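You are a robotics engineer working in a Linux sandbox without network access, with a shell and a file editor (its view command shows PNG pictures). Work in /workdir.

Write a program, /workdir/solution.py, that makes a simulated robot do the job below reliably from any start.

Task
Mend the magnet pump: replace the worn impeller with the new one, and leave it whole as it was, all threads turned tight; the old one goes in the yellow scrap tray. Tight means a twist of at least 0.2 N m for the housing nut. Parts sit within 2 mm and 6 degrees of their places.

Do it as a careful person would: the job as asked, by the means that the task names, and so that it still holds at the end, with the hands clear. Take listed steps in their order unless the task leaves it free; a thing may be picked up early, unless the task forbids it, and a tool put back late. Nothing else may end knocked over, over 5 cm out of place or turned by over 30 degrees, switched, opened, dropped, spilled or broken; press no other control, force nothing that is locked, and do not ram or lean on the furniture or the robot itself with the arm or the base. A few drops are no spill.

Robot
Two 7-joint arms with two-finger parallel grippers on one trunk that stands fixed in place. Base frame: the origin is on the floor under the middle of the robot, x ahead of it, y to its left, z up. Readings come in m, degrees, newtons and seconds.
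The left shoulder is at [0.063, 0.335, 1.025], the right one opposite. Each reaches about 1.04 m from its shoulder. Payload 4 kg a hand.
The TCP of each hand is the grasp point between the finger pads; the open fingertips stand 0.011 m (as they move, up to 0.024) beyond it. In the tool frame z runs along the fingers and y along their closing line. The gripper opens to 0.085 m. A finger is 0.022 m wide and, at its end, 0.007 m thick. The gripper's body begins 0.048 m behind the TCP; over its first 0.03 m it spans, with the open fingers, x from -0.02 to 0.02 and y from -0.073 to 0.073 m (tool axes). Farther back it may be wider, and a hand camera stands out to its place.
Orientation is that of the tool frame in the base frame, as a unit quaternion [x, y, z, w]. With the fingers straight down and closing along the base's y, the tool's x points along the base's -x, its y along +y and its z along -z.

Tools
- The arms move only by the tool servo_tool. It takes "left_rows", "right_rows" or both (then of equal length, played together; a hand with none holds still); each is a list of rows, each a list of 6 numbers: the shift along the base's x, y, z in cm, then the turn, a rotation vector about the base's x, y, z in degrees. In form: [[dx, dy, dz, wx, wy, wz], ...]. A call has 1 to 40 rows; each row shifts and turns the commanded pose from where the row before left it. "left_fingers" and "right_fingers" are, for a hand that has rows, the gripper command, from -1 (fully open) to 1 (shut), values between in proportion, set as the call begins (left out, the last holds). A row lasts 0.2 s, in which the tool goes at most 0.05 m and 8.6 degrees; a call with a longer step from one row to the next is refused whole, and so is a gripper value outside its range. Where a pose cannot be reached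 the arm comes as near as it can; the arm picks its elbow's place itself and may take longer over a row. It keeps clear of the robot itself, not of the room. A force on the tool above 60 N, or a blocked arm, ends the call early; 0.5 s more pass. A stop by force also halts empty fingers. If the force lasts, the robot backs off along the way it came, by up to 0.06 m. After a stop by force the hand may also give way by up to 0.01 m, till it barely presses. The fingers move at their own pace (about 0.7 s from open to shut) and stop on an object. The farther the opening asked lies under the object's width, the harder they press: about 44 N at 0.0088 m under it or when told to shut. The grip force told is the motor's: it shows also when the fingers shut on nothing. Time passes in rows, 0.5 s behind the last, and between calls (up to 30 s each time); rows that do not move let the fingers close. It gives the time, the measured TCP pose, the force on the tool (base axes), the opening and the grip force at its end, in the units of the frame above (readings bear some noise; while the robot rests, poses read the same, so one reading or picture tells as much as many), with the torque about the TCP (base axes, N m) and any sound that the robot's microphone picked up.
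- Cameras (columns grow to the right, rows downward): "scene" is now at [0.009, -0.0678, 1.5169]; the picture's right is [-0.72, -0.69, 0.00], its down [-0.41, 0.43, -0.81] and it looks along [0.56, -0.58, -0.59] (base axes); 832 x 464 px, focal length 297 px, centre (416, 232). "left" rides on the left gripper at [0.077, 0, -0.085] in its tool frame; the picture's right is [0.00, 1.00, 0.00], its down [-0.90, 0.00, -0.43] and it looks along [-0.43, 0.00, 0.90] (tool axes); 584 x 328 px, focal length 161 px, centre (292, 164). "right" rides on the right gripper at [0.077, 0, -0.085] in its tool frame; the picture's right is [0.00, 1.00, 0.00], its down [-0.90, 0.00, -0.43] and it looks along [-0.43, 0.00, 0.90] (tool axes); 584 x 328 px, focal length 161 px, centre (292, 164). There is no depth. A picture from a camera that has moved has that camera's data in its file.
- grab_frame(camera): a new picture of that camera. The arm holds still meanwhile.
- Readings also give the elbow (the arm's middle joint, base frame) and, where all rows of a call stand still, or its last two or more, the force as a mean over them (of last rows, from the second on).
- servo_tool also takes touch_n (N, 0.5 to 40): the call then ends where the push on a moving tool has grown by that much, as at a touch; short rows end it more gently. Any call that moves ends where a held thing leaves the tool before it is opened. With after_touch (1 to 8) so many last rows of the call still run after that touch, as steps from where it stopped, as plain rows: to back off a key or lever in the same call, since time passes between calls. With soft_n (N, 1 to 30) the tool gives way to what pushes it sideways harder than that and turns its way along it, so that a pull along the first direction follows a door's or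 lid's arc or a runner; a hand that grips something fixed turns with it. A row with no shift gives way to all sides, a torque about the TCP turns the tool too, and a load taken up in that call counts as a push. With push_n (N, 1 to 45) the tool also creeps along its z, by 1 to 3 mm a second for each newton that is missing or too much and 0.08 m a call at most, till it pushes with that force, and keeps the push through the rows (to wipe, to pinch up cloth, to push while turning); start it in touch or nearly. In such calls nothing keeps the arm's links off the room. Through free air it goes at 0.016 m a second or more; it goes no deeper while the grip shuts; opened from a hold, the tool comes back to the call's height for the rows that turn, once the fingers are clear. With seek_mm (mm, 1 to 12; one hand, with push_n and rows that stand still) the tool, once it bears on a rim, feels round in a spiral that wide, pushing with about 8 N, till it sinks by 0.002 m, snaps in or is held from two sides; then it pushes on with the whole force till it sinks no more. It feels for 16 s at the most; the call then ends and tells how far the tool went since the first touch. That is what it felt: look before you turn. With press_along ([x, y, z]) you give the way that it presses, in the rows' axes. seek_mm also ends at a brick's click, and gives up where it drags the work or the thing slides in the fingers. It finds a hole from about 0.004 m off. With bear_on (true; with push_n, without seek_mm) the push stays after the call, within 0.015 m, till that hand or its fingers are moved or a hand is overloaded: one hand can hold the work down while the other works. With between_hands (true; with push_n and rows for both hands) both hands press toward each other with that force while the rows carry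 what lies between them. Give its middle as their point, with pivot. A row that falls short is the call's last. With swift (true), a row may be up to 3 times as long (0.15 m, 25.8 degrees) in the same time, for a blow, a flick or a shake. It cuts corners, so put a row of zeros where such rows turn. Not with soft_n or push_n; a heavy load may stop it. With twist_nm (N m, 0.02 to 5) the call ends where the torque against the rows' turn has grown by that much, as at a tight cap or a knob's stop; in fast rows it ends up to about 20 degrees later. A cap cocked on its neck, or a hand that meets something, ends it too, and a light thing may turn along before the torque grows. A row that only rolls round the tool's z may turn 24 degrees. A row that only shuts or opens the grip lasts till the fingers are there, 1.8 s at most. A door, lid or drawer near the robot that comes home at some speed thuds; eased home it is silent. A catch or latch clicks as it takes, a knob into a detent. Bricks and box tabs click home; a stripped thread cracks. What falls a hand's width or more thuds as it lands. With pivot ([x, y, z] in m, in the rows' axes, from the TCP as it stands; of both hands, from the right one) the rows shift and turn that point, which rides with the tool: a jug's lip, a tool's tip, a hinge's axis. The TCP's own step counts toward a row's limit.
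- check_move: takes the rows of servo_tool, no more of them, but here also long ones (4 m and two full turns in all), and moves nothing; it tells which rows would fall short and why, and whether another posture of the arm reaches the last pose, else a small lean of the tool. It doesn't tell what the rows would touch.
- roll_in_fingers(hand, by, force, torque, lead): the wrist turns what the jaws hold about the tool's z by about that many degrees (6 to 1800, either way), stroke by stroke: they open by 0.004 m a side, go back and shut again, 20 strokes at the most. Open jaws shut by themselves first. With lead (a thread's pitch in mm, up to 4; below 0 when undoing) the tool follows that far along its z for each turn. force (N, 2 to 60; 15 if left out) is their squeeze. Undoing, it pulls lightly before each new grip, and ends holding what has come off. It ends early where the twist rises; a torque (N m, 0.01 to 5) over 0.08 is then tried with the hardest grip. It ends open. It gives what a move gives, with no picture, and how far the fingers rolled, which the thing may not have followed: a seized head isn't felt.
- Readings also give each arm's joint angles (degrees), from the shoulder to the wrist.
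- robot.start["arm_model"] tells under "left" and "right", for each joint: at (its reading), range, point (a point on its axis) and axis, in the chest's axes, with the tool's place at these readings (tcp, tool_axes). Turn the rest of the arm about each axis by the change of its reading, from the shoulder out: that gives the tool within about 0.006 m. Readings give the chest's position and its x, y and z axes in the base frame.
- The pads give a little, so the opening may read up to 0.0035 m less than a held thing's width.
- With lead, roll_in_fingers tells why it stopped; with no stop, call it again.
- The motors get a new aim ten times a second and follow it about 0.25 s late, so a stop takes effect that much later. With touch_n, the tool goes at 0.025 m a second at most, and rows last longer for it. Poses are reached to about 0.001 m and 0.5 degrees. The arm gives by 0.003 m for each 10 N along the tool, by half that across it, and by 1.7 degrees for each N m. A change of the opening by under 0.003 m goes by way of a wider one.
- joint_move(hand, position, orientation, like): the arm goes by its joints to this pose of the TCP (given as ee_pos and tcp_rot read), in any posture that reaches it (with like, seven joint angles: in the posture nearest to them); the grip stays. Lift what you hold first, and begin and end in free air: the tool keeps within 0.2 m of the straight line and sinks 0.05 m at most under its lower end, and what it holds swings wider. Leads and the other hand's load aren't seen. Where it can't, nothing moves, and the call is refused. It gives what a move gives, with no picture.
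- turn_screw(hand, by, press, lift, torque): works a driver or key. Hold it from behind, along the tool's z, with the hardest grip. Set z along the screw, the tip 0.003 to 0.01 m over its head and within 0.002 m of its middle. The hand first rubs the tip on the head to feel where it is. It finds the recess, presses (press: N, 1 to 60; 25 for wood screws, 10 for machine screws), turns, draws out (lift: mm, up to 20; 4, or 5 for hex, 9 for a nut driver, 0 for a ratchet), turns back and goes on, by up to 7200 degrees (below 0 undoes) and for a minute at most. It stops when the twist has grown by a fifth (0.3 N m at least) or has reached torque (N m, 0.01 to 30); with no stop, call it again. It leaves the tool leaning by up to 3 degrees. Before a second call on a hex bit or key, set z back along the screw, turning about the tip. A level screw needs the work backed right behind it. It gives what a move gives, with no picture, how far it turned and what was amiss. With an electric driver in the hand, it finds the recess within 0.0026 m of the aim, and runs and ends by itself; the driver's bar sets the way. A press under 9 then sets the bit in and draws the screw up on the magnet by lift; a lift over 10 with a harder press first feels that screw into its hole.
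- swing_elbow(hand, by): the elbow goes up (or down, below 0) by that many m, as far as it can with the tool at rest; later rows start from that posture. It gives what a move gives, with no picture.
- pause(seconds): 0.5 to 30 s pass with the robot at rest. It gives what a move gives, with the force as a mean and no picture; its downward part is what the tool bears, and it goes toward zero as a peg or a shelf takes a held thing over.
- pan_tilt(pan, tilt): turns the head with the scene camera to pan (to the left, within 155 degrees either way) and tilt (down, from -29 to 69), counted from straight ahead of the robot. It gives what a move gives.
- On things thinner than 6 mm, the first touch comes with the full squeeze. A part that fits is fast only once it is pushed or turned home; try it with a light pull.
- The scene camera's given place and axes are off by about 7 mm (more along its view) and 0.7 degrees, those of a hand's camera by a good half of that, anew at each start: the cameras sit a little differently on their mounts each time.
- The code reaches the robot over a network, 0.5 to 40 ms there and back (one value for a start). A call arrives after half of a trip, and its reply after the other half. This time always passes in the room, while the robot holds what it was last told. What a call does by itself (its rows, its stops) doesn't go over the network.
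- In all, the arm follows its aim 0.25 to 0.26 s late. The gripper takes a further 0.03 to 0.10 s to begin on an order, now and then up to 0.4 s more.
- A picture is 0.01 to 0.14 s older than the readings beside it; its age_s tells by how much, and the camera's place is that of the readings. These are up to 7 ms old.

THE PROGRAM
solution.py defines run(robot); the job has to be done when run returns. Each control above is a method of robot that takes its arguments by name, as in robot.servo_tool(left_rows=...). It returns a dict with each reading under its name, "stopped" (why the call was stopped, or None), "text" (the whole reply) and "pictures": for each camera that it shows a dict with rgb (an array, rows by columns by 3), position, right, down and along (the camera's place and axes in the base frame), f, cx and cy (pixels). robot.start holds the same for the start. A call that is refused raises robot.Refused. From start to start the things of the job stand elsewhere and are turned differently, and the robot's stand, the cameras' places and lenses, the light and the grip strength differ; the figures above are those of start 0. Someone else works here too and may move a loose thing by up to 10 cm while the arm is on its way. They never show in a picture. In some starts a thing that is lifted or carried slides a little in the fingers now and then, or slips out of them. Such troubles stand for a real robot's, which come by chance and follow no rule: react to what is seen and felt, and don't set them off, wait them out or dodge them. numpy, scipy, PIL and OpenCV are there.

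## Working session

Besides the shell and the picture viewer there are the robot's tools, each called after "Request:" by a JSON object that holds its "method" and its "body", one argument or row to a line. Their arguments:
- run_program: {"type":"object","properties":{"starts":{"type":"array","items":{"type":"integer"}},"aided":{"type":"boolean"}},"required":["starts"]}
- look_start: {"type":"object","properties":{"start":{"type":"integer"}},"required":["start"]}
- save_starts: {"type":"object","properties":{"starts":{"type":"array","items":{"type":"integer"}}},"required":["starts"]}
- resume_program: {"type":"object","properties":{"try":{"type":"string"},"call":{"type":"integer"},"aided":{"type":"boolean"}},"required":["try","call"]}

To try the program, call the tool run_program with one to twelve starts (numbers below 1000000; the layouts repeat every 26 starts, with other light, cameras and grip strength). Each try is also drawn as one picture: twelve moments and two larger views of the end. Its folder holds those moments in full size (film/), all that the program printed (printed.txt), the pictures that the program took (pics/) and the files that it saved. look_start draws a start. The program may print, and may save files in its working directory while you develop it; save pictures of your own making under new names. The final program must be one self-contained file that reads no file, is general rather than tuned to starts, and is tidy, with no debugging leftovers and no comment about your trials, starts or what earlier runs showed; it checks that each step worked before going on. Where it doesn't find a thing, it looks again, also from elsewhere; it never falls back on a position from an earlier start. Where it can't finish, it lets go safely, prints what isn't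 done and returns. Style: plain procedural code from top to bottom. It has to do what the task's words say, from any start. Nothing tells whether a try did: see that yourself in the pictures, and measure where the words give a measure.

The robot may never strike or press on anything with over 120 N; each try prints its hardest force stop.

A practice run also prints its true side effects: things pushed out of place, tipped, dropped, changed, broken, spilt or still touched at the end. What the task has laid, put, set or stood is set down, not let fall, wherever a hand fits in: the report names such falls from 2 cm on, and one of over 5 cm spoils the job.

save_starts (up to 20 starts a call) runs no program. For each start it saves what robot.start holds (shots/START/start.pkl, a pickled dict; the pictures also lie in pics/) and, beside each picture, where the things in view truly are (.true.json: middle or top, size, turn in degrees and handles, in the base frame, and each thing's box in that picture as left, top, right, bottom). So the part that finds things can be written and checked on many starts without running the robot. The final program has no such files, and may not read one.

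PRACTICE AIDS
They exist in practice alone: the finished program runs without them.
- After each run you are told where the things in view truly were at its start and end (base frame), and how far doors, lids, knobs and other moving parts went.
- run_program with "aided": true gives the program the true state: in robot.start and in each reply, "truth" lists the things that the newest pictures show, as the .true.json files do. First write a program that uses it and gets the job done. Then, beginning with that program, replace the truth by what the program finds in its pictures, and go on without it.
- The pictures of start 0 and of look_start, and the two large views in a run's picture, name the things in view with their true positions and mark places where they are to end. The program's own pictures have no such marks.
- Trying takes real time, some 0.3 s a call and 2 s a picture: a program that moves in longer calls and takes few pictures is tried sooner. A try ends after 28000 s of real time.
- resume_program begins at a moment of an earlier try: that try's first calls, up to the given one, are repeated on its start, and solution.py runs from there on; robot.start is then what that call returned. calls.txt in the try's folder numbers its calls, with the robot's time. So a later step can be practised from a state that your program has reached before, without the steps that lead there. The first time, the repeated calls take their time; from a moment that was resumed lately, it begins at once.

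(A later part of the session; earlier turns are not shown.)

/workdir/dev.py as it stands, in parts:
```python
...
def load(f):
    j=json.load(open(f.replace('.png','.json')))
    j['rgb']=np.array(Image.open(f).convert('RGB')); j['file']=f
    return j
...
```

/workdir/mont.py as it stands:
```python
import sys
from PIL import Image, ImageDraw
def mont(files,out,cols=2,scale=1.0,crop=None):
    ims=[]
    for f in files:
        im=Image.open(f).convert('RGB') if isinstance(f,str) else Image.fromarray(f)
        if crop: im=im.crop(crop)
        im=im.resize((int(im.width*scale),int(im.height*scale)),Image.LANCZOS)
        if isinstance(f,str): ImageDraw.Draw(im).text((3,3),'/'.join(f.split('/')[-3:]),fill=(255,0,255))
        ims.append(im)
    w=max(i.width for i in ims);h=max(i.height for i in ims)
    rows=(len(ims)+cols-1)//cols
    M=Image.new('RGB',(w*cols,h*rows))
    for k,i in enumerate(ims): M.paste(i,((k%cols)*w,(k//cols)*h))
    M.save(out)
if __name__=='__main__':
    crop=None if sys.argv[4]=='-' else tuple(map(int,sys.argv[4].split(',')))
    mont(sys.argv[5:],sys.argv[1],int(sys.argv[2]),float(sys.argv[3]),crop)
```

```bash
cd /workdir && ls && cat solution.py && cat dev.py && cat m1.py
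```

```text
dev.py
geo.py
kin.py
lib0.py
m1.py
mont.py
pics
runs
shots
solution.py
start0
tab.py
import numpy as np, pickle
from scipy.spatial.transform import Rotation as Rot
DOWN = Rot.from_quat([0, 1, 0, 0])
SH = np.array([0.06, -0.33, 1.025])
S = {}
def note(r):
    S['r'] = r
    return r
def midyaw(p):
    return 180 + np.degrees(np.arctan2(p[1] - SH[1], p[0] - SH[0]))
def attitude(yaw, lean=(0, 0)):
    return Rot.from_rotvec([lean[1], -lean[0], 0], degrees=True) * Rot.from_euler('z', yaw, degrees=True) * DOWN
def here():
    r = S['r']; p = np.array(r['right_ee_pos']); R = Rot.from_quat(r['right_tcp_rot'])
    z = R.as_matrix()[:, 2]
    lean = z[:2] / max(np.linalg.norm(z[:2]), 1e-9) * np.degrees(np.arccos(min(1, -z[2])))
    yaw = (attitude(0, lean).inv() * R).as_rotvec(degrees=True)[2] * -1
    m = midyaw(p)
    return p, m + (yaw - m + 180) % 360 - 180, lean
def lean_for(p, reach=0.72):
    u = (p - SH)[:2] / np.linalg.norm((p - SH)[:2])
    for a in np.arange(0, 50, 0.5):
        if np.linalg.norm(p - 0.3095 * attitude(0, u * a).as_matrix()[:, 2] - SH) <= reach: break
    return u * a
def go(robot, p, yaw, lean=None, **kw):
    p = np.array(p, float)
    lean = lean_for(p) if lean is None else np.array(lean, float)
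    p0, y0, l0 = here()
    n = int(max(1, np.ceil(np.linalg.norm(p - p0) / 0.045), np.ceil(np.hypot(yaw - y0, np.linalg.norm(lean - l0)) / 8)))
    Rs = [attitude(y0 + (yaw - y0) * t, l0 + (lean - l0) * t) for t in np.linspace(0, 1, n + 1)]
    rows = [list((p - p0) * 100 / n) + list((b * a.inv()).as_rotvec(degrees=True)) for a, b in zip(Rs, Rs[1:])] + [[0] * 6] * 2
    for i in range(0, len(rows), 40): r = note(robot.servo_tool(right_rows=rows[i:i + 40], **kw))
    if np.linalg.norm(here()[0] - p) > 0.003: print('short', p, here(), r['stopped'], r['text'][-400:])
def run(robot):
    note(robot.start)
    shots = []; T = {}
    def shot(tag, cam='right'):
        r = robot.grab_frame(camera=cam)
        v = dict(r['pictures'][cam]); v['tag'] = tag; v['tcp'] = S['r']['right_ee_pos']; v['rot'] = S['r']['right_tcp_rot']; v['width'] = S['r']['right_gripper_width']
        shots.append(v)
        for t in r['truth']: T[(t['name'], tuple(t.get('centre', t.get('top'))))] = t
    d = np.array([0.40, 0.40, 1.12]) - robot.start['left_ee_pos']
    note(robot.servo_tool(left_rows=[list(d * 10) + [0, 0, 0]] * 10))
    note(robot.pan_tilt(pan=-15, tilt=45))
    note(robot.joint_move(hand='right', position=[0.52, -0.55, 0.98], orientation=list(attitude(170).as_quat()), like=[-25, 30, 0, 80, 0, 70, 10]))
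    print(S['r']['t'], S['r']['right_joint angles'])
    shot('scene', 'scene')
    for x, y, a in ((0.52, -0.55, 0), (0.52, -0.27, 0), (0.52, 0, 0), (0.68, 0, 15), (0.68, -0.27, 15), (0.68, -0.55, 15)):
        go(robot, [x, y, 0.98], 180, (a, 0)); shot('survey')
    get = lambda n: [np.array(k[1]) for k in T if k[0] == n][-1]
    C = get('pump housing') * [1, 1, 0] + [0.008, 0, 0]
    m = midyaw(C)
    for dy, back, z, tilt in ((45, .03, .94, 0), (135, .03, .875, 0), (45, .03, .875, 0), (0, .06, .87, 28), (-45, .03, .875, 0), (-135, .03, .875, 0), (-120, -.01, .875, -25), (-45, .03, .94, 0)):
        u = np.array([np.cos(np.radians(m + dy)), np.sin(np.radians(m + dy)), 0])
        go(robot, C + back * u + [0, 0, z], m + dy, -tilt * u[:2] if tilt else None); shot('pump')
    I = get('new impeller') * [1, 1, 0]
    m = midyaw(I)
    go(robot, I * [1, 1, 0] + [-0.05, 0, 0.93], m - 30)
    for dy, back, z in ((-30, .05, .885), (30, .05, .885)):
        u = np.array([np.cos(np.radians(m + dy)), np.sin(np.radians(m + dy)), 0])
        go(robot, I + back * u + [0, 0, z], m + dy); shot('impeller')
    print({k: t['yaw'] for k, t in T.items() if k[0] in ('leaflet', 'new impeller', 'yellow scrap tray')})
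    pickle.dump((shots, list(T.values())), open('shots.pkl', 'wb'))
import numpy as np, json, cv2, glob
from PIL import Image
from scipy.spatial.transform import Rotation as Rot
from scipy.optimize import least_squares
from scipy.ndimage import map_coordinates
np.set_printoptions(precision=4,suppress=True,linewidth=200)
def load(f):
    j=json.load(open(f.replace('.png','.json')))
    j['rgb']=np.array(Image.open(f).convert('RGB')); j['file']=f
    return j
def campose(v,he):
    A=np.array([v['right'],v['down'],v['along']]).T
    return np.array(v['position'])+A@he[:3], A@Rot.from_rotvec(he[3:]).as_matrix()
def proj(v,he,P):
    o,A=campose(v,he); d=(P-o)@A
    return d[...,:2]/d[...,2:]*v['f']+[v['cx']-.5,v['cy']-.5]
def circle(c,r,n=48):
    a=np.linspace(0,2*np.pi,n,endpoint=False)
    return np.array(c)+r*np.c_[np.cos(a),np.sin(a),0*a]
def draw(v,he,curves,box,k=4):
    x0,y0,x1,y1=box
    im=cv2.resize(v['rgb'][y0:y1,x0:x1],None,fx=k,fy=k,interpolation=cv2.INTER_CUBIC)
    for P in curves:
        for u in (proj(v,he,P)-[x0,y0]+.5)*k-.5: cv2.circle(im,(int(round(u[0]*16)),int(round(u[1]*16))),16,(255,0,0),-1,cv2.LINE_AA,4)
    return im
def hidden(o,P,solids):
    h=np.zeros(len(P),bool); d=o-P
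    for x,y,r,z0,z1 in solids:
        t0=np.clip((z0-P[:,2])/d[:,2],0,1);t1=np.clip((z1-P[:,2])/d[:,2],0,1)
        q=P[:,:2]-[x,y]
        t=np.clip(-(q*d[:,:2]).sum(1)/(d[:,:2]**2).sum(1),t0,t1)
        h|=(t1-t0>1e-3)&(np.linalg.norm(q+t[:,None]*d[:,:2],axis=1)<r)
    return h
def edges(v,uv,nrm,half):
    if 'f32' not in v: v['f32']=v['rgb'].astype(np.float32)
    s=np.arange(-half-.5,half+.51,.25)
    X=(uv[:,None]+nrm[:,None]*s[None,:,None]).astype(np.float32)
    I=cv2.remap(v['f32'],X[...,0],X[...,1],cv2.INTER_CUBIC)
    g=np.linalg.norm(I[:,4:]-I[:,:-4],axis=2); s=s[2:-2]
    k=(g*np.exp(-.5*(s/half)**2)).argmax(1); ok=(k>0)&(k<len(s)-1); k=np.clip(k,1,len(s)-2); i=np.arange(len(k))
    for _ in range(3): k=np.clip(k+(g[i,k+1]>g[i,k])-1*(g[i,k-1]>np.maximum(g[i,k],g[i,k+1])),1,len(s)-2)
    a,b,c=g[i,k-1],g[i,k],g[i,k+1]
    off=s[k]+.25*np.clip(.5*(a-c)/np.minimum(a-2*b+c,-1e-6),-1,1)
    return off,b*ok
def fit(views,model,x0,free,halves=(5,3,2,1.5,1.5),verbose=True):
    x=np.array(x0,float)
    for half in halves:
        obs=[]
        for v in views:
            curves,solids=model(x[6:],v); o,_=campose(v,x[:6]); ob=[]
            for P in curves:
                uv=proj(v,x[:6],P); t=np.roll(uv,-1,0)-np.roll(uv,1,0); n=t[:,::-1]*[1,-1]/np.linalg.norm(t,axis=1)[:,None]
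                off,st=edges(v,uv,n,half)
                ok=~hidden(o,P,solids)&(st>12)&(uv[:,1]>4)&(uv[:,1]<v.get('vmax',175))&(uv[:,0]>4)&(uv[:,0]<580)
                ob.append((ok,(uv+n*off[:,None])[ok],n[ok]))
            obs.append(ob)
        def res(z,split=False):
            y=x.copy();y[free]=z;out=[]
            for v,ob in zip(views,obs):
                out.append([((proj(v,y[:6],P[ok])-q)*n).sum(1) for P,(ok,q,n) in zip(model(y[6:],v)[0],ob)])
            return out if split else np.concatenate([np.concatenate(o) for o in out])
        s=least_squares(res,x[free],loss='cauchy',f_scale=max(.3,half/5),x_scale=.001); x[free]=s.x
    if verbose:
        for v,o in zip(views,res(s.x,True)): print(v['file'][-13:],' '.join('%2d:%5.2f'%(len(r),np.median(abs(r)) if len(r) else 0) for r in o))
    return x
from dev import *
from mont import mont
F=sorted(glob.glob('runs/009_start3/pics/*right.png'))
V=[load(F[i]) for i in (2,3,4,5,6,8)]
ang=np.radians([0,110,-110])
def model(g,v):
    x,y=g[:2]; rn,rh,zf,rf,zv,rv,zi,ri,rb,R,zn,a=g[2:]
    N=[(x+R*np.cos(t),y+R*np.sin(t)) for t in (0,a,-a)]
    cs=[circle((x,y,zf),rf,96),circle((x,y,zv),rv),circle((x,y,zi),ri,32),circle((x,y,zi),rb,32)]
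    for n in N: cs+=[circle((*n,zn),rn,32),circle((*n,zn),rh,16)]
    sol=[(x,y,rv+.001,zf,zv-.0005),(x,y,ri+.001,zv,zi-.0005)]+[(*n,rn+.001,zn-.009,zn-.0005) for n in N]+[(*n,.007,zf,zn-.001) for n in N]
    return cs,sol
x0=np.r_[np.zeros(6),.71,-.16,.0125,.0035,.791,.061,.811,.031,.841,.011,.007,.05,.82,ang[1]]
x=fit(V,model,x0,list(range(6)),(6,5,4),False); print(x[:6])
x=fit(V,model,x,[i for i in range(len(x0))],(4,3,2,1.5,1.5)); print(x)
mont([draw(v,x[:6],model(x[6:],v)[0],(200,20,400,190),3) for v in V],'pics/a.png',3)
```

```bash
cd /workdir && cat lib0.py && cat mont.py && cat kin.py && ls runs && ls runs/013_start0 && nproc && free -g
```

```text
import numpy as np
from scipy.spatial.transform import Rotation as Rot
DOWN = Rot.from_quat([0, 1, 0, 0])
S = {}
def note(r):
    S['r'] = r
    return r
def pose(hand):
    r = S['r']
    return np.array(r[hand + '_ee_pos']), Rot.from_quat(r[hand + '_tcp_rot'])
def ori(yaw=0, pitch=0, roll=0):
    return Rot.from_euler('z', yaw, degrees=True) * Rot.from_euler('y', -pitch, degrees=True) * Rot.from_euler('x', roll, degrees=True) * DOWN
def move(robot, hand, p, R=None, step=0.04, fingers=None, **kw):
    p0, R0 = pose(hand)
    R = R0 if R is None else R
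    d = np.array(p) - p0
    w = (R * R0.inv()).as_rotvec(degrees=True)
    n = int(max(1, np.ceil(np.linalg.norm(d) / step), np.ceil(np.linalg.norm(w) / 8)))
    rows = [list(d * 100 / n) + list(w / n)] * n
    if fingers is not None: kw[hand + '_fingers'] = fingers
    r = note(robot.servo_tool(**{hand + '_rows': rows}, **kw))
    print('move', hand, np.round(p, 4), '->', r[hand + '_ee_pos'], 'rot err', np.round((pose(hand)[1] * R.inv()).as_rotvec(degrees=True), 2), 'F', r[hand + '_contact_force'], 'w', r[hand+'_gripper_width'], 'stopped', r['stopped'], 't', r['t'])
    return r
def fing(w):
    return float(np.clip(1 - 2 * w / 0.085, -1, 1))

def truth(robot, r=None, names=('nut','housing','impeller'), near=None):
    r = r or S['r']
    for t in r['truth']:
        if any(n in t['name'] for n in names) and (near is None or np.linalg.norm(np.array(t['centre'][:2]) - near[:2]) < 0.03):
            print('   T', *[v for k, v in t.items() if k not in ('box', 'size')])
def settle(robot, hand, p, R, n=3):
    for i in range(n):
        p0, R0 = pose(hand)
        if np.linalg.norm(p0 - p) < 0.0003 and (R * R0.inv()).magnitude() < np.radians(0.25): break
        move(robot, hand, p, R)
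def yaw_now():
    return round(float(np.degrees(np.arctan2(*(-pose('right')[1].as_matrix()[1::-1, 0])))), 1)
def brief(r, hand='right'):
    print('   | yaw', yaw_now(), '; '.join(l.replace('right_', '') for l in r['text'].split('\n') if not l.startswith(('left', 'chest', 'head', 'right_elbow', 'right_tcp', 'right joints allow'))))
def line(tag, r, hand='right'):
    print(tag, 't', r['t'], 'p', r[hand + '_ee_pos'], 'yaw', yaw_now(), 'F', r.get(hand + '_mean force', r[hand + '_contact_force']), 'M', r[hand + '_ft_torque'], 'w', r[hand + '_gripper_width'], r[hand + '_gripper_force'], 'j7', r[hand + '_joint angles'][6], (r['stopped'] or '')[29:70], *[l for l in r['text'].split('\n') if not l.startswith(('left_', 'right_', 'chest', 'head ', 't:', 'right joints', 'stopped'))])
def rollrows(deg, per=24):
    n = int(np.ceil(abs(deg) / per))
    z = pose('right')[1].as_matrix()[:, 2]
    return [[0, 0, 0] + list(-z * deg / n)] * n
Z = [[0] * 6]
def go(robot, p, R, tol=0.0005, tries=3, fingers=None, step=0.04, **kw):
    hand = 'right'
    for k in range(tries + 1):
        p0, R0 = pose(hand)
        d = np.array(p) - p0
        w = (R * R0.inv()).as_rotvec(degrees=True)
        if k and np.linalg.norm(d) < tol and np.linalg.norm(w) < 0.6: break
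        if k: d, w = d * 0.7, w * 0.7
        n = int(max(1, np.ceil(np.linalg.norm(d) / step), np.ceil(np.linalg.norm(w) / 8)))
        a = dict(kw) if k == 0 else {}
        if fingers is not None and k == 0: a['right_fingers'] = fingers
        r = note(robot.servo_tool(right_rows=[list(d * 100 / n) + list(w / n)] * n + (Z if n > 2 else []), **a))
        if r['stopped']: break
    e = (pose(hand)[0] - p) * 1000
    if not r['stopped'] and np.linalg.norm(e) > 3: line('go%s' % np.round(p, 3), r)
    return r
def shot(robot, p, R, **kw):
    go(robot, p, R, tries=0, **kw)
    return robot.grab_frame(camera='right')
def midyaw(p):
    return 180 + np.degrees(np.arctan2(p[1] + 0.33, p[0] - 0.06))
def grip(robot, f):
    return note(robot.servo_tool(right_rows=Z * 3, right_fingers=f))
def shift(robot, dx, dy, dz, **kw):
    return note(robot.servo_tool(right_rows=[[dx * 100, dy * 100, dz * 100, 0, 0, 0]] + Z * 2, **kw))
import sys
from PIL import Image, ImageDraw
def mont(files,out,cols=2,scale=1.0,crop=None):
    ims=[]
    for f in files:
        im=Image.open(f).convert('RGB') if isinstance(f,str) else Image.fromarray(f)
        if crop: im=im.crop(crop)
        im=im.resize((int(im.width*scale),int(im.height*scale)),Image.LANCZOS)
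        if isinstance(f,str): ImageDraw.Draw(im).text((3,3),'/'.join(f.split('/')[-3:]),fill=(255,0,255))
        ims.append(im)
    w=max(i.width for i in ims);h=max(i.height for i in ims)
    rows=(len(ims)+cols-1)//cols
    M=Image.new('RGB',(w*cols,h*rows))
    for k,i in enumerate(ims): M.paste(i,((k%cols)*w,(k//cols)*h))
    M.save(out)
if __name__=='__main__':
    crop=None if sys.argv[4]=='-' else tuple(map(int,sys.argv[4].split(',')))
    mont(sys.argv[5:],sys.argv[1],int(sys.argv[2]),float(sys.argv[3]),crop)
import numpy as np, pickle
from scipy.spatial.transform import Rotation as Rot
from scipy.optimize import least_squares
from lib0 import ori
def fk(m,q):
    R=np.eye(3);t=np.zeros(3);pts=[]
    for a,p,ax,qi in zip(m['at'],m['point'],m['axis'],q):
        p=np.array(p);ax=np.array(ax)/np.linalg.norm(ax)
        pts.append(R@p+t+[0,0,1.0248])
        Q=Rot.from_rotvec(ax*np.radians(qi-a)).as_matrix()
        t=R@(p-Q@p)+t;R=R@Q
    return R@np.array(m['tcp'])+t+[0,0,1.0248],R@np.array(m['tool_axes']).T,np.array(pts)
def ik(m,p,R,like,w=1e-4):
    lo,hi=np.array(m['range']).T
    def res(q):
        a,B,_=fk(m,q)
        return np.r_[(a-p)*1000,Rot.from_matrix(B@R.as_matrix().T).as_rotvec(degrees=True)*5,(q-like)*w*100]
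    s=least_squares(res,np.clip(like,lo+1,hi-1),bounds=(lo,hi))
    return s.x,np.linalg.norm(s.fun[:6])
if __name__=='__main__':
    np.set_printoptions(precision=3,suppress=True,linewidth=200)
    for s in range(26):
        st=pickle.load(open(f'shots/{s}/start.pkl','rb')); print(s,st['right_joint angles'],st['right_elbow'],st['left_joint angles'],st['left_elbow'])
    m=st['arm_model']['right']
    for p in ([.76,-.16,.834],[.76,-.16,.87],[.76,-.16,.89],[.71,-.16,.9],[.71,-.16,.95],[.693,-.113,.87],[.714,0,.76],[.714,0,.86],[.776,-.13,.76],[.826,-.206,.76],[.86,-.292,.76],[.53,-.32,.76],[.6,-.53,.76]):
        q,e=ik(m,np.array(p),ori(180),np.array([10,50,0,60,0,70,0.]))
        print(p,q.round(0),round(e,1),fk(m,q)[2][3])
002_start1
004_start1
005_start1
006_start1
007_start1
008_start1
009_start3
010_start3
011_start3
012_start3
013_start0
013_start1
013_start11
013_start13
013_start2
013_start20
013_start23
013_start4
013_start52
013_start6
013_start7
013_start9
calls.txt
film
film.png
pics
printed.txt
shots.pkl
solution.py
2
               total        used        free      shared  buff/cache   available
Mem:               3           0           3           0           0           3
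Swap:              0           0           0
```

```bash
cd /workdir && cat > ld.py <<'E'
import pickle, numpy as np
STARTS=[0,1,2,4,6,7,9,11,13,20,23,52]
def ld(s):
    sh,T=pickle.load(open(f'runs/013_start{s}/shots.pkl','rb'))
    return sh,T
def tr(T,n):
    return [t for t in T if t['name']==n]
E
python3 -c "
from ld import *
from mont import mont
sh,T=ld(0)
print({k:v for k,v in sh[3].items() if k!='rgb'})
for t in T: print(t)
mont([v['rgb'] for v in sh[1:7]],'pics/a.png',3)
mont([v['rgb'] for v in sh[7:]],'pics/b.png',3)
"; cat runs/013_start0/printed.txt | head -60
```

```text
{'position': array([0.5965, 0.0013, 1.0629]), 'right': array([ 0.0025, -1.    ,  0.002 ]), 'down': array([-0.9001, -0.0014,  0.4357]), 'along': array([-0.4357, -0.0029, -0.9001]), 'f': 161.4, 'cx': 292.0, 'cy': 164.0, 'age_s': 0.021, 'tag': 'survey', 'tcp': [0.5192, 0.0002, 0.9788], 'rot': [1.0, 0.002, -0.004, 0.001], 'width': 0.0853}
{'name': 'new impeller', 'centre': [0.86, -0.292, 0.747], 'size': [0.052, 0.052, 0.044], 'yaw': 144.0, 'tilt': 0, 'foot_top_z': [0.725, 0.769]}
{'name': 'pump housing', 'centre': [0.702, -0.21, 0.813], 'size': [0.122, 0.138, 0.056], 'yaw': -90.0, 'tilt': 0, 'foot_top_z': [0.785, 0.841]}
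{'name': 'housing nut', 'centre': [0.76, -0.21, 0.805], 'size': [0.025, 0.025, 0.029], 'yaw': -90.0, 'tilt': 0, 'foot_top_z': [0.791, 0.82]}
{'name': 'housing nut', 'centre': [0.693, -0.163, 0.805], 'size': [0.025, 0.025, 0.029], 'yaw': -90.0, 'tilt': 0, 'foot_top_z': [0.791, 0.82]}
{'name': 'housing nut', 'centre': [0.693, -0.257, 0.805], 'size': [0.025, 0.025, 0.029], 'yaw': -90.0, 'tilt': 0, 'foot_top_z': [0.791, 0.82]}
{'name': 'yellow scrap tray', 'top': [0.592, -0.385, 0.729], 'size': [0.124, 0.104], 'yaw': 32.0}
{'name': 'scrap tray', 'centre': [0.592, -0.385, 0.74], 'size': [0.13, 0.11, 0.03], 'yaw': 32.0, 'tilt': 0, 'foot_top_z': [0.725, 0.755]}
{'name': 'drive shaft', 'centre': [0.59, 0.33, 0.799], 'size': [0.021, 0.021, 0.14], 'yaw': -90.0, 'tilt': 0, 'foot_top_z': [0.729, 0.869]}
{'name': 'line feeder', 'centre': [0.59, 0.257, 0.759], 'size': [0.068, 0.042, 0.031], 'yaw': -90.0, 'tilt': 0, 'foot_top_z': [0.744, 0.775]}
{'name': 'winch parts block', 'centre': [0.59, 0.34, 0.748], 'size': [0.22, 0.056, 0.047], 'yaw': -90.0, 'tilt': 0, 'foot_top_z': [0.725, 0.772]}
{'name': 'crown ring', 'centre': [0.575, 0.15, 0.734], 'size': [0.048, 0.048, 0.018], 'yaw': -90.0, 'tilt': 0, 'foot_top_z': [0.725, 0.743]}
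{'name': 'tailing jaw', 'centre': [0.67, 0.155, 0.739], 'size': [0.076, 0.076, 0.027], 'yaw': -90.0, 'tilt': 0, 'foot_top_z': [0.725, 0.752]}
{'name': 'winch drum', 'centre': [0.805, 0.145, 0.765], 'size': [0.126, 0.126, 0.08], 'yaw': -90.0, 'tilt': 0, 'foot_top_z': [0.725, 0.805]}
{'name': 'gear pin', 'centre': [0.59, 0.38, 0.742], 'size': [0.01, 0.01, 0.027], 'yaw': -90.0, 'tilt': 0, 'foot_top_z': [0.729, 0.756]}
{'name': 'leaflet', 'centre': [1.067, -0.178, 0.858], 'size': [0.42, 0.193, 0.265], 'yaw': -85.0, 'tilt': 0, 'foot_top_z': [0.725, 0.99]}
{'name': 'worn impeller', 'centre': [0.71, -0.21, 0.779], 'size': [0.052, 0.052, 0.044], 'yaw': -90.0, 'tilt': 0, 'foot_top_z': [0.757, 0.801]}
12.2 [-25.5, 30.1, 0.1, 78.4, 0.2, 71.4, 15.6]
short [0.68 0.   0.98] (array([ 0.683 , -0.0016,  0.9824]), np.float64(180.11563221002228), array([15.28783498, -0.0995187 ])) None 4, 0.1]
right_ft_torque: [-0.03, -0.02, -0.02]
right_gripper_width: 0.0853
right_gripper_force: 0.1
right_joint angles: [30.0, 49.5, -3.3, 43.8, 11.0, 74.0, -33.6]
right_elbow: [0.3409, -0.1751, 1.2961]
right joints allow a turn about the tool's z of: [150.0, -220.0]
chest position: [-0.0001, 0.0, 1.0249]
chest axes: [[1.0, 0.0, 0.0], [0.0, 1.0, 0.0], [0.0, 0.0, 1.0]]
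head pan, tilt: [-15.0, 45.0]
short [ 0.68 -0.27  0.98] (array([ 0.6784, -0.2727,  0.9802]), np.float64(179.88436778997777), array([15.06049145, -0.01519727])) None  -0.13]
right_ft_torque: [0.0, 0.06, 0.0]
right_gripper_width: 0.0853
right_gripper_force: 0.1
right_joint angles: [1.6, 35.3, -8.0, 71.8, 7.7, 58.6, -10.8]
right_elbow: [0.3045, -0.3271, 1.3705]
right joints allow a turn about the tool's z of: [200.0, -210.0]
chest position: [-0.0001, 0.0, 1.0249]
chest axes: [[1.0, -0.0001, 0.0], [0.0001, 1.0, 0.0], [0.0, 0.0, 1.0]]
head pan, tilt: [-15.0, 45.0]
short [ 0.68 -0.55  0.98] (array([ 0.6813, -0.5468,  0.9792]), np.float64(179.88436778997777), array([15.06049145, -0.01519727])) None .14]
right_ft_torque: [-0.03, 0.0, 0.01]
right_gripper_width: 0.0853
right_gripper_force: 0.1
right_joint angles: [-26.6, 41.5, -9.9, 60.7, 1.7, 64.2, 19.2]
right_elbow: [0.3067, -0.4602, 1.3431]
right joints allow a turn about the tool's z of: [220.0, -180.0]
chest position: [-0.0001, 0.0, 1.0249]
chest axes: [[1.0, -0.0001, 0.0], [0.0001, 1.0, 0.0], [0.0, 0.0, 1.0]]
head pan, tilt: [-15.0, 45.0]
short [ 0.69299052 -0.23471189  0.875     ] (array([ 0.6925, -0.2375,  0.8768]), np.float64(235.282284632264), array([ 0.00481143, -0.2561515 ])) None 0.34, 0.19]
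right_ft_torque: [-0.01, 0.0, 0.01]
right_gripper_width: 0.0853
right_gripper_force: 0.1
right_joint angles: [1.4, 54.9, -18.0, 52.5, 15.4, 74.6, 39.1]
right_elbow: [0.4043, -0.3265, 1.2684]
right joints allow a turn about the tool's z of: [240.0, -150.0]
chest position: [-0.0001, 0.0, 1.0249]
chest axes: [[1.0, 0.0, 0.0], [0.0, 1.0, 0.0], [0.0, 0.0, 1.0]]
head pan, tilt: [-15.0, 45.0]
short [ 0.72700948 -0.18528811  0.875     ] (array([ 0.7289, -0.1838,  0.8768]), np.float64(55.437003256366694), array([ 0.00515945, -0.25625265])) None 2, 0.01]
right_ft_torque: [-0.02, 0.04, 0.01]
right_gripper_width: 0.0853
right_gripper_force: 0.0
right_joint angles: [18.4, 62.7, 23.8, 34.7, -20.8, 85.1, -129.8]
right_elbow: [0.4201, -0.2191, 1.2153]
right joints allow a turn about the tool's z of: [50.0, -320.0]
chest position: [-0.0001, 0.0, 1.0249]
chest axes: [[1.0, 0.0, 0.0], [0.0, 1.0, 0.0], [0.0, 0.0, 1.0]]
head pan, tilt: [-15.0, 45.0]
{('new impeller', (0.86, -0.292, 0.747)): 144.0, ('yellow scrap tray', (0.592, -0.385, 0.729)): 32.0, ('leaflet', (1.067, -0.178, 0.858)): -85.0}
```

View /workdir/pics/a.png

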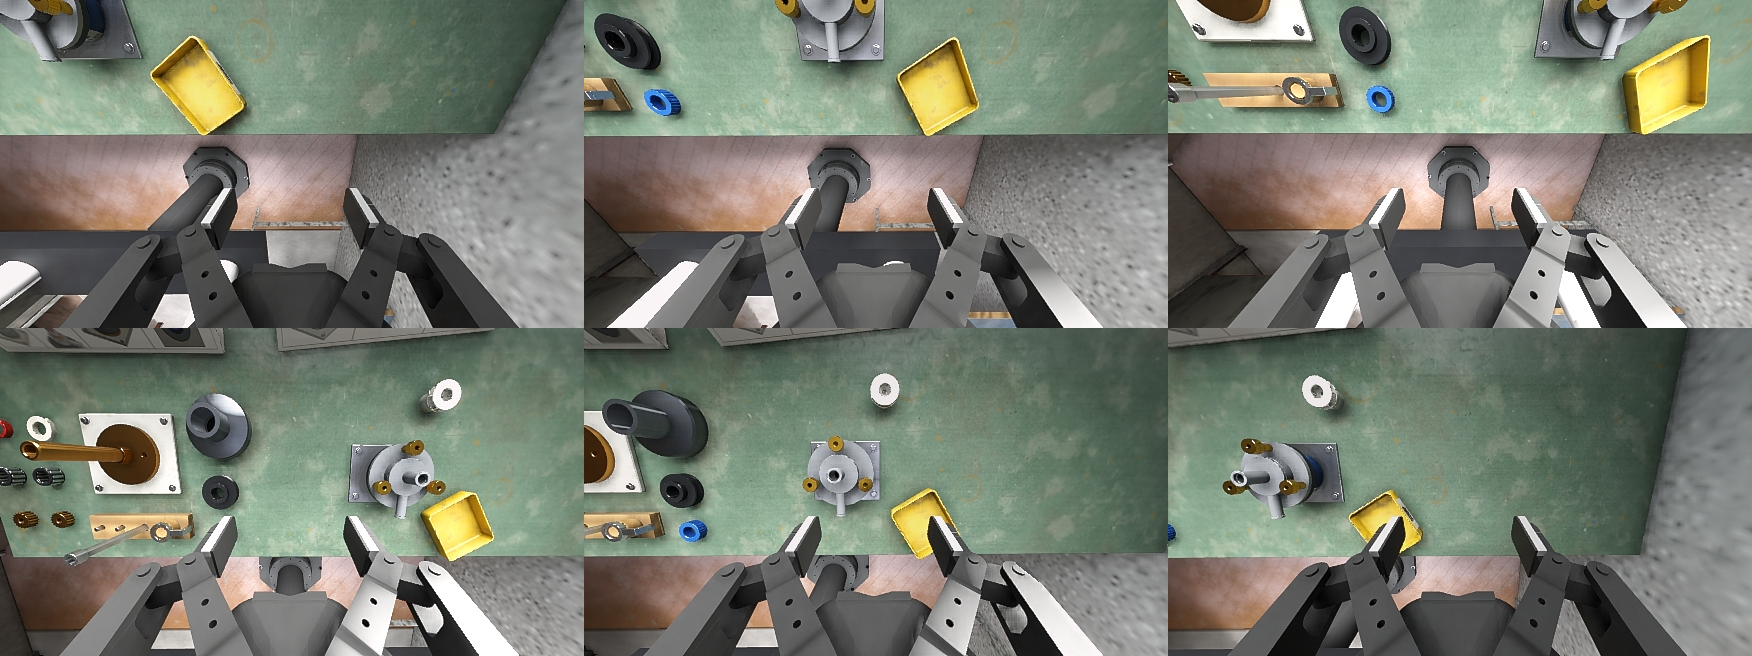

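View /workdir/pics/b.png

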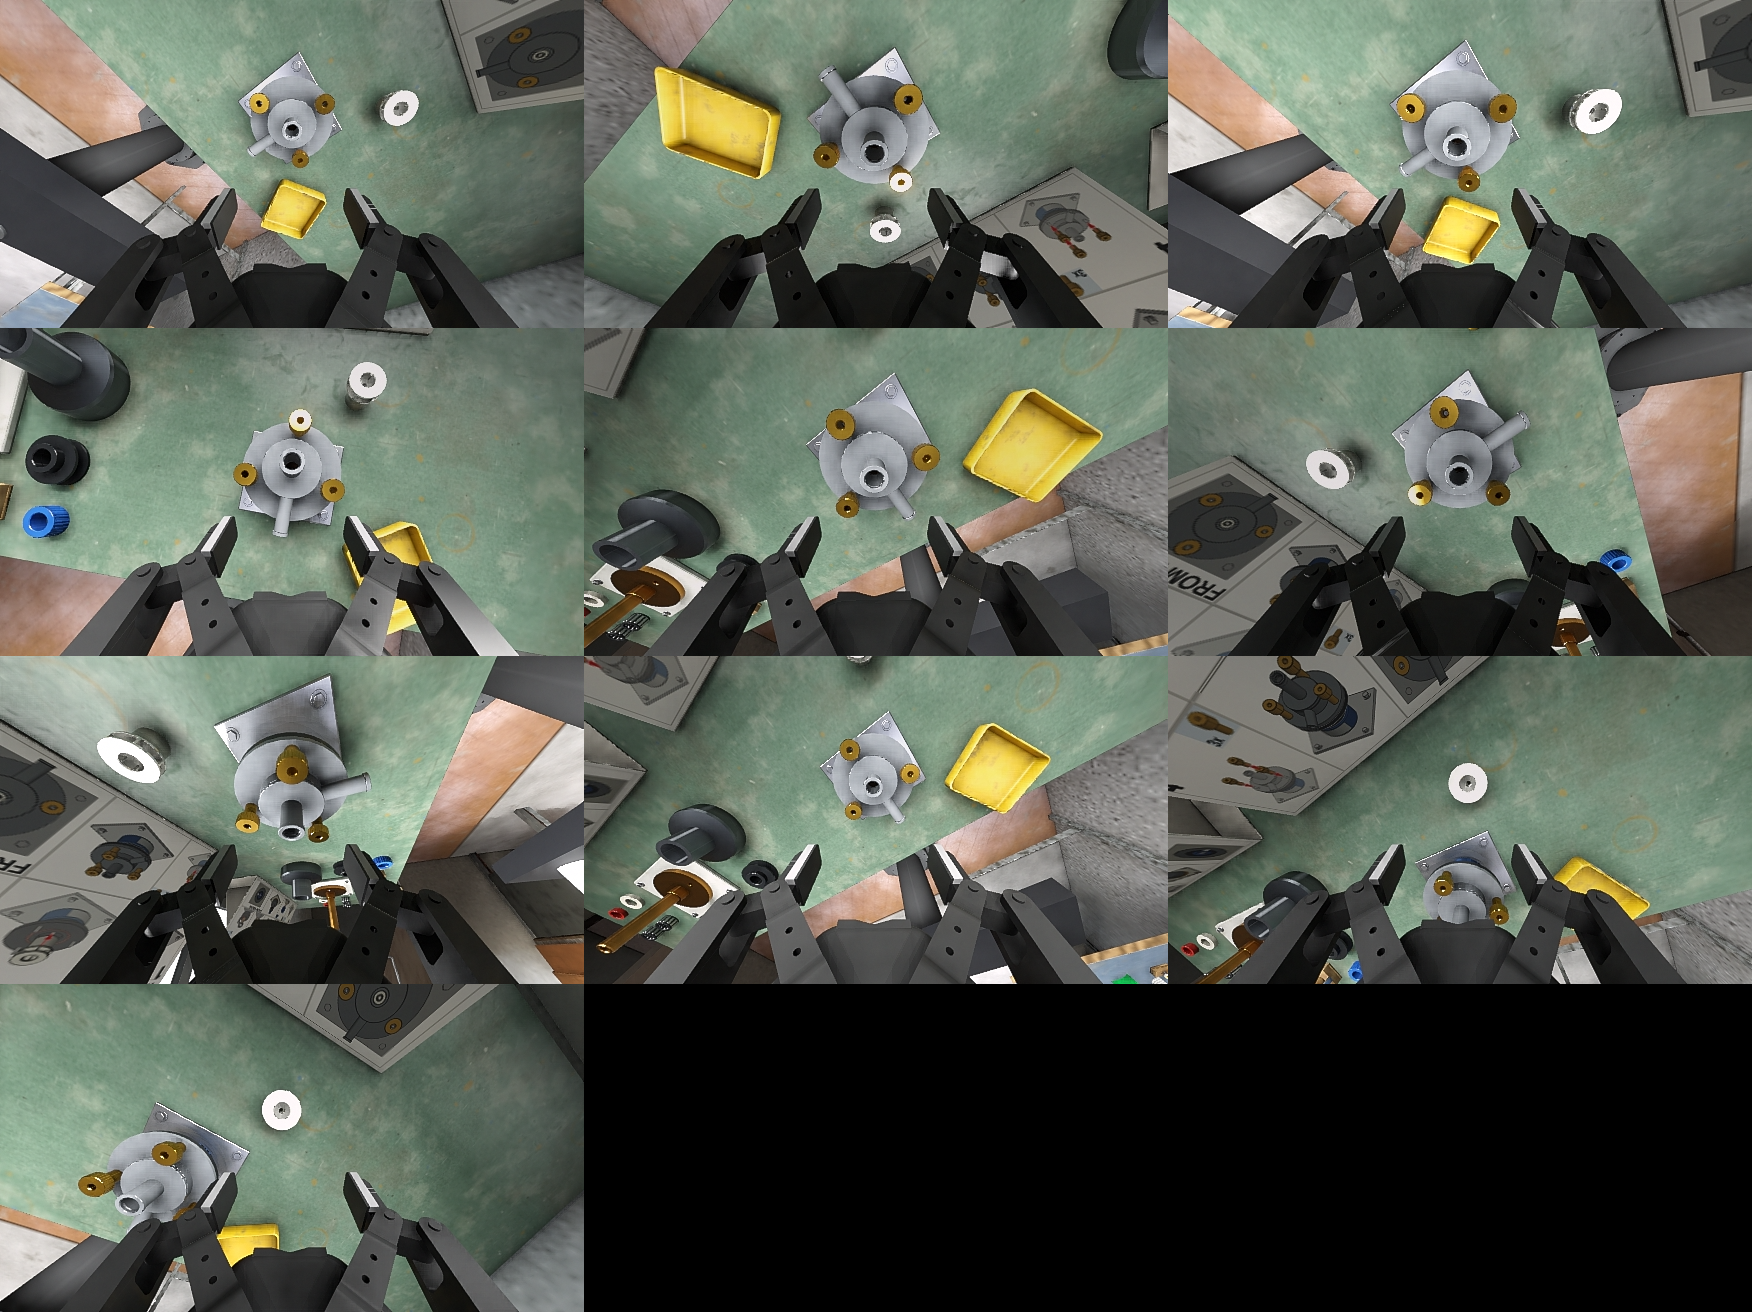

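```bash
cd /workdir && python3 -c "
from ld import *
from mont import mont
ims=[]
for s in STARTS:
    sh,T=ld(s)
    ims+= [sh[5]['rgb'][:260]]
mont(ims,'pics/a.png',3)
from scipy.spatial.transform import Rotation as Rot
np.set_printoptions(precision=4,suppress=True,linewidth=200)
sh,T=ld(0)
for v in sh[1:]:
    R=Rot.from_quat(v['rot']).as_matrix()
    A=np.array([v['right'],v['down'],v['along']]).T
    print(v['tag'],(v['position']-np.array(v['tcp']))@R, Rot.from_matrix(R.T@A).as_rotvec(degrees=True), v['age_s'])
print([ld(s)[0][3]['f'] for s in STARTS])
"
```

```text
survey [ 0.0765 -0.0008 -0.0848] [-19.875  -19.8862  88.4427] 0.038
survey [ 0.0764 -0.0005 -0.0844] [-19.9559 -19.9678  88.3994] 0.03
survey [ 0.0766 -0.0006 -0.0847] [-19.8864 -19.9158  88.4774] 0.021
survey [ 0.0766 -0.0007 -0.0849] [-19.9275 -19.9437  88.3242] 0.048
survey [ 0.0767 -0.0007 -0.0844] [-20.0324 -19.948   88.4129] 0.04
survey [ 0.077  -0.0006 -0.0847] [-20.0577 -19.9949  88.3909] 0.031
pump [ 0.0772 -0.0005 -0.0846] [-20.0203 -19.9818  88.3859] 0.022
pump [ 0.0777  0.0003 -0.0846] [-20.1019 -20.0143  88.282 ] 0.043
pump [ 0.0773 -0.0006 -0.0848] [-19.9435 -19.9447  88.3701] 0.03
pump [ 0.0768 -0.0005 -0.0845] [-19.9087 -19.9818  88.4793] 0.032
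pump [ 0.0762 -0.0007 -0.0847] [-20.0199 -19.9629  88.4498] 0.046
pump [ 0.0765  0.0004 -0.0844] [-20.0186 -20.0653  88.4121] 0.034
pump [ 0.0762  0.0007 -0.0843] [-19.9476 -20.0719  88.3659] 0.051
pump [ 0.0762 -0.0002 -0.0846] [-19.8496 -19.9698  88.4381] 0.04
impeller [ 0.0765 -0.0005 -0.0847] [-19.9243 -19.9814  88.409 ] 0.045
impeller [ 0.0771 -0.0009 -0.0847] [-19.9503 -19.8735  88.4535] 0.025
[161.4, 161.4, 161.4, 161.4, 161.4, 161.4, 161.4, 161.4, 161.4, 161.4, 161.4, 161.4]
```

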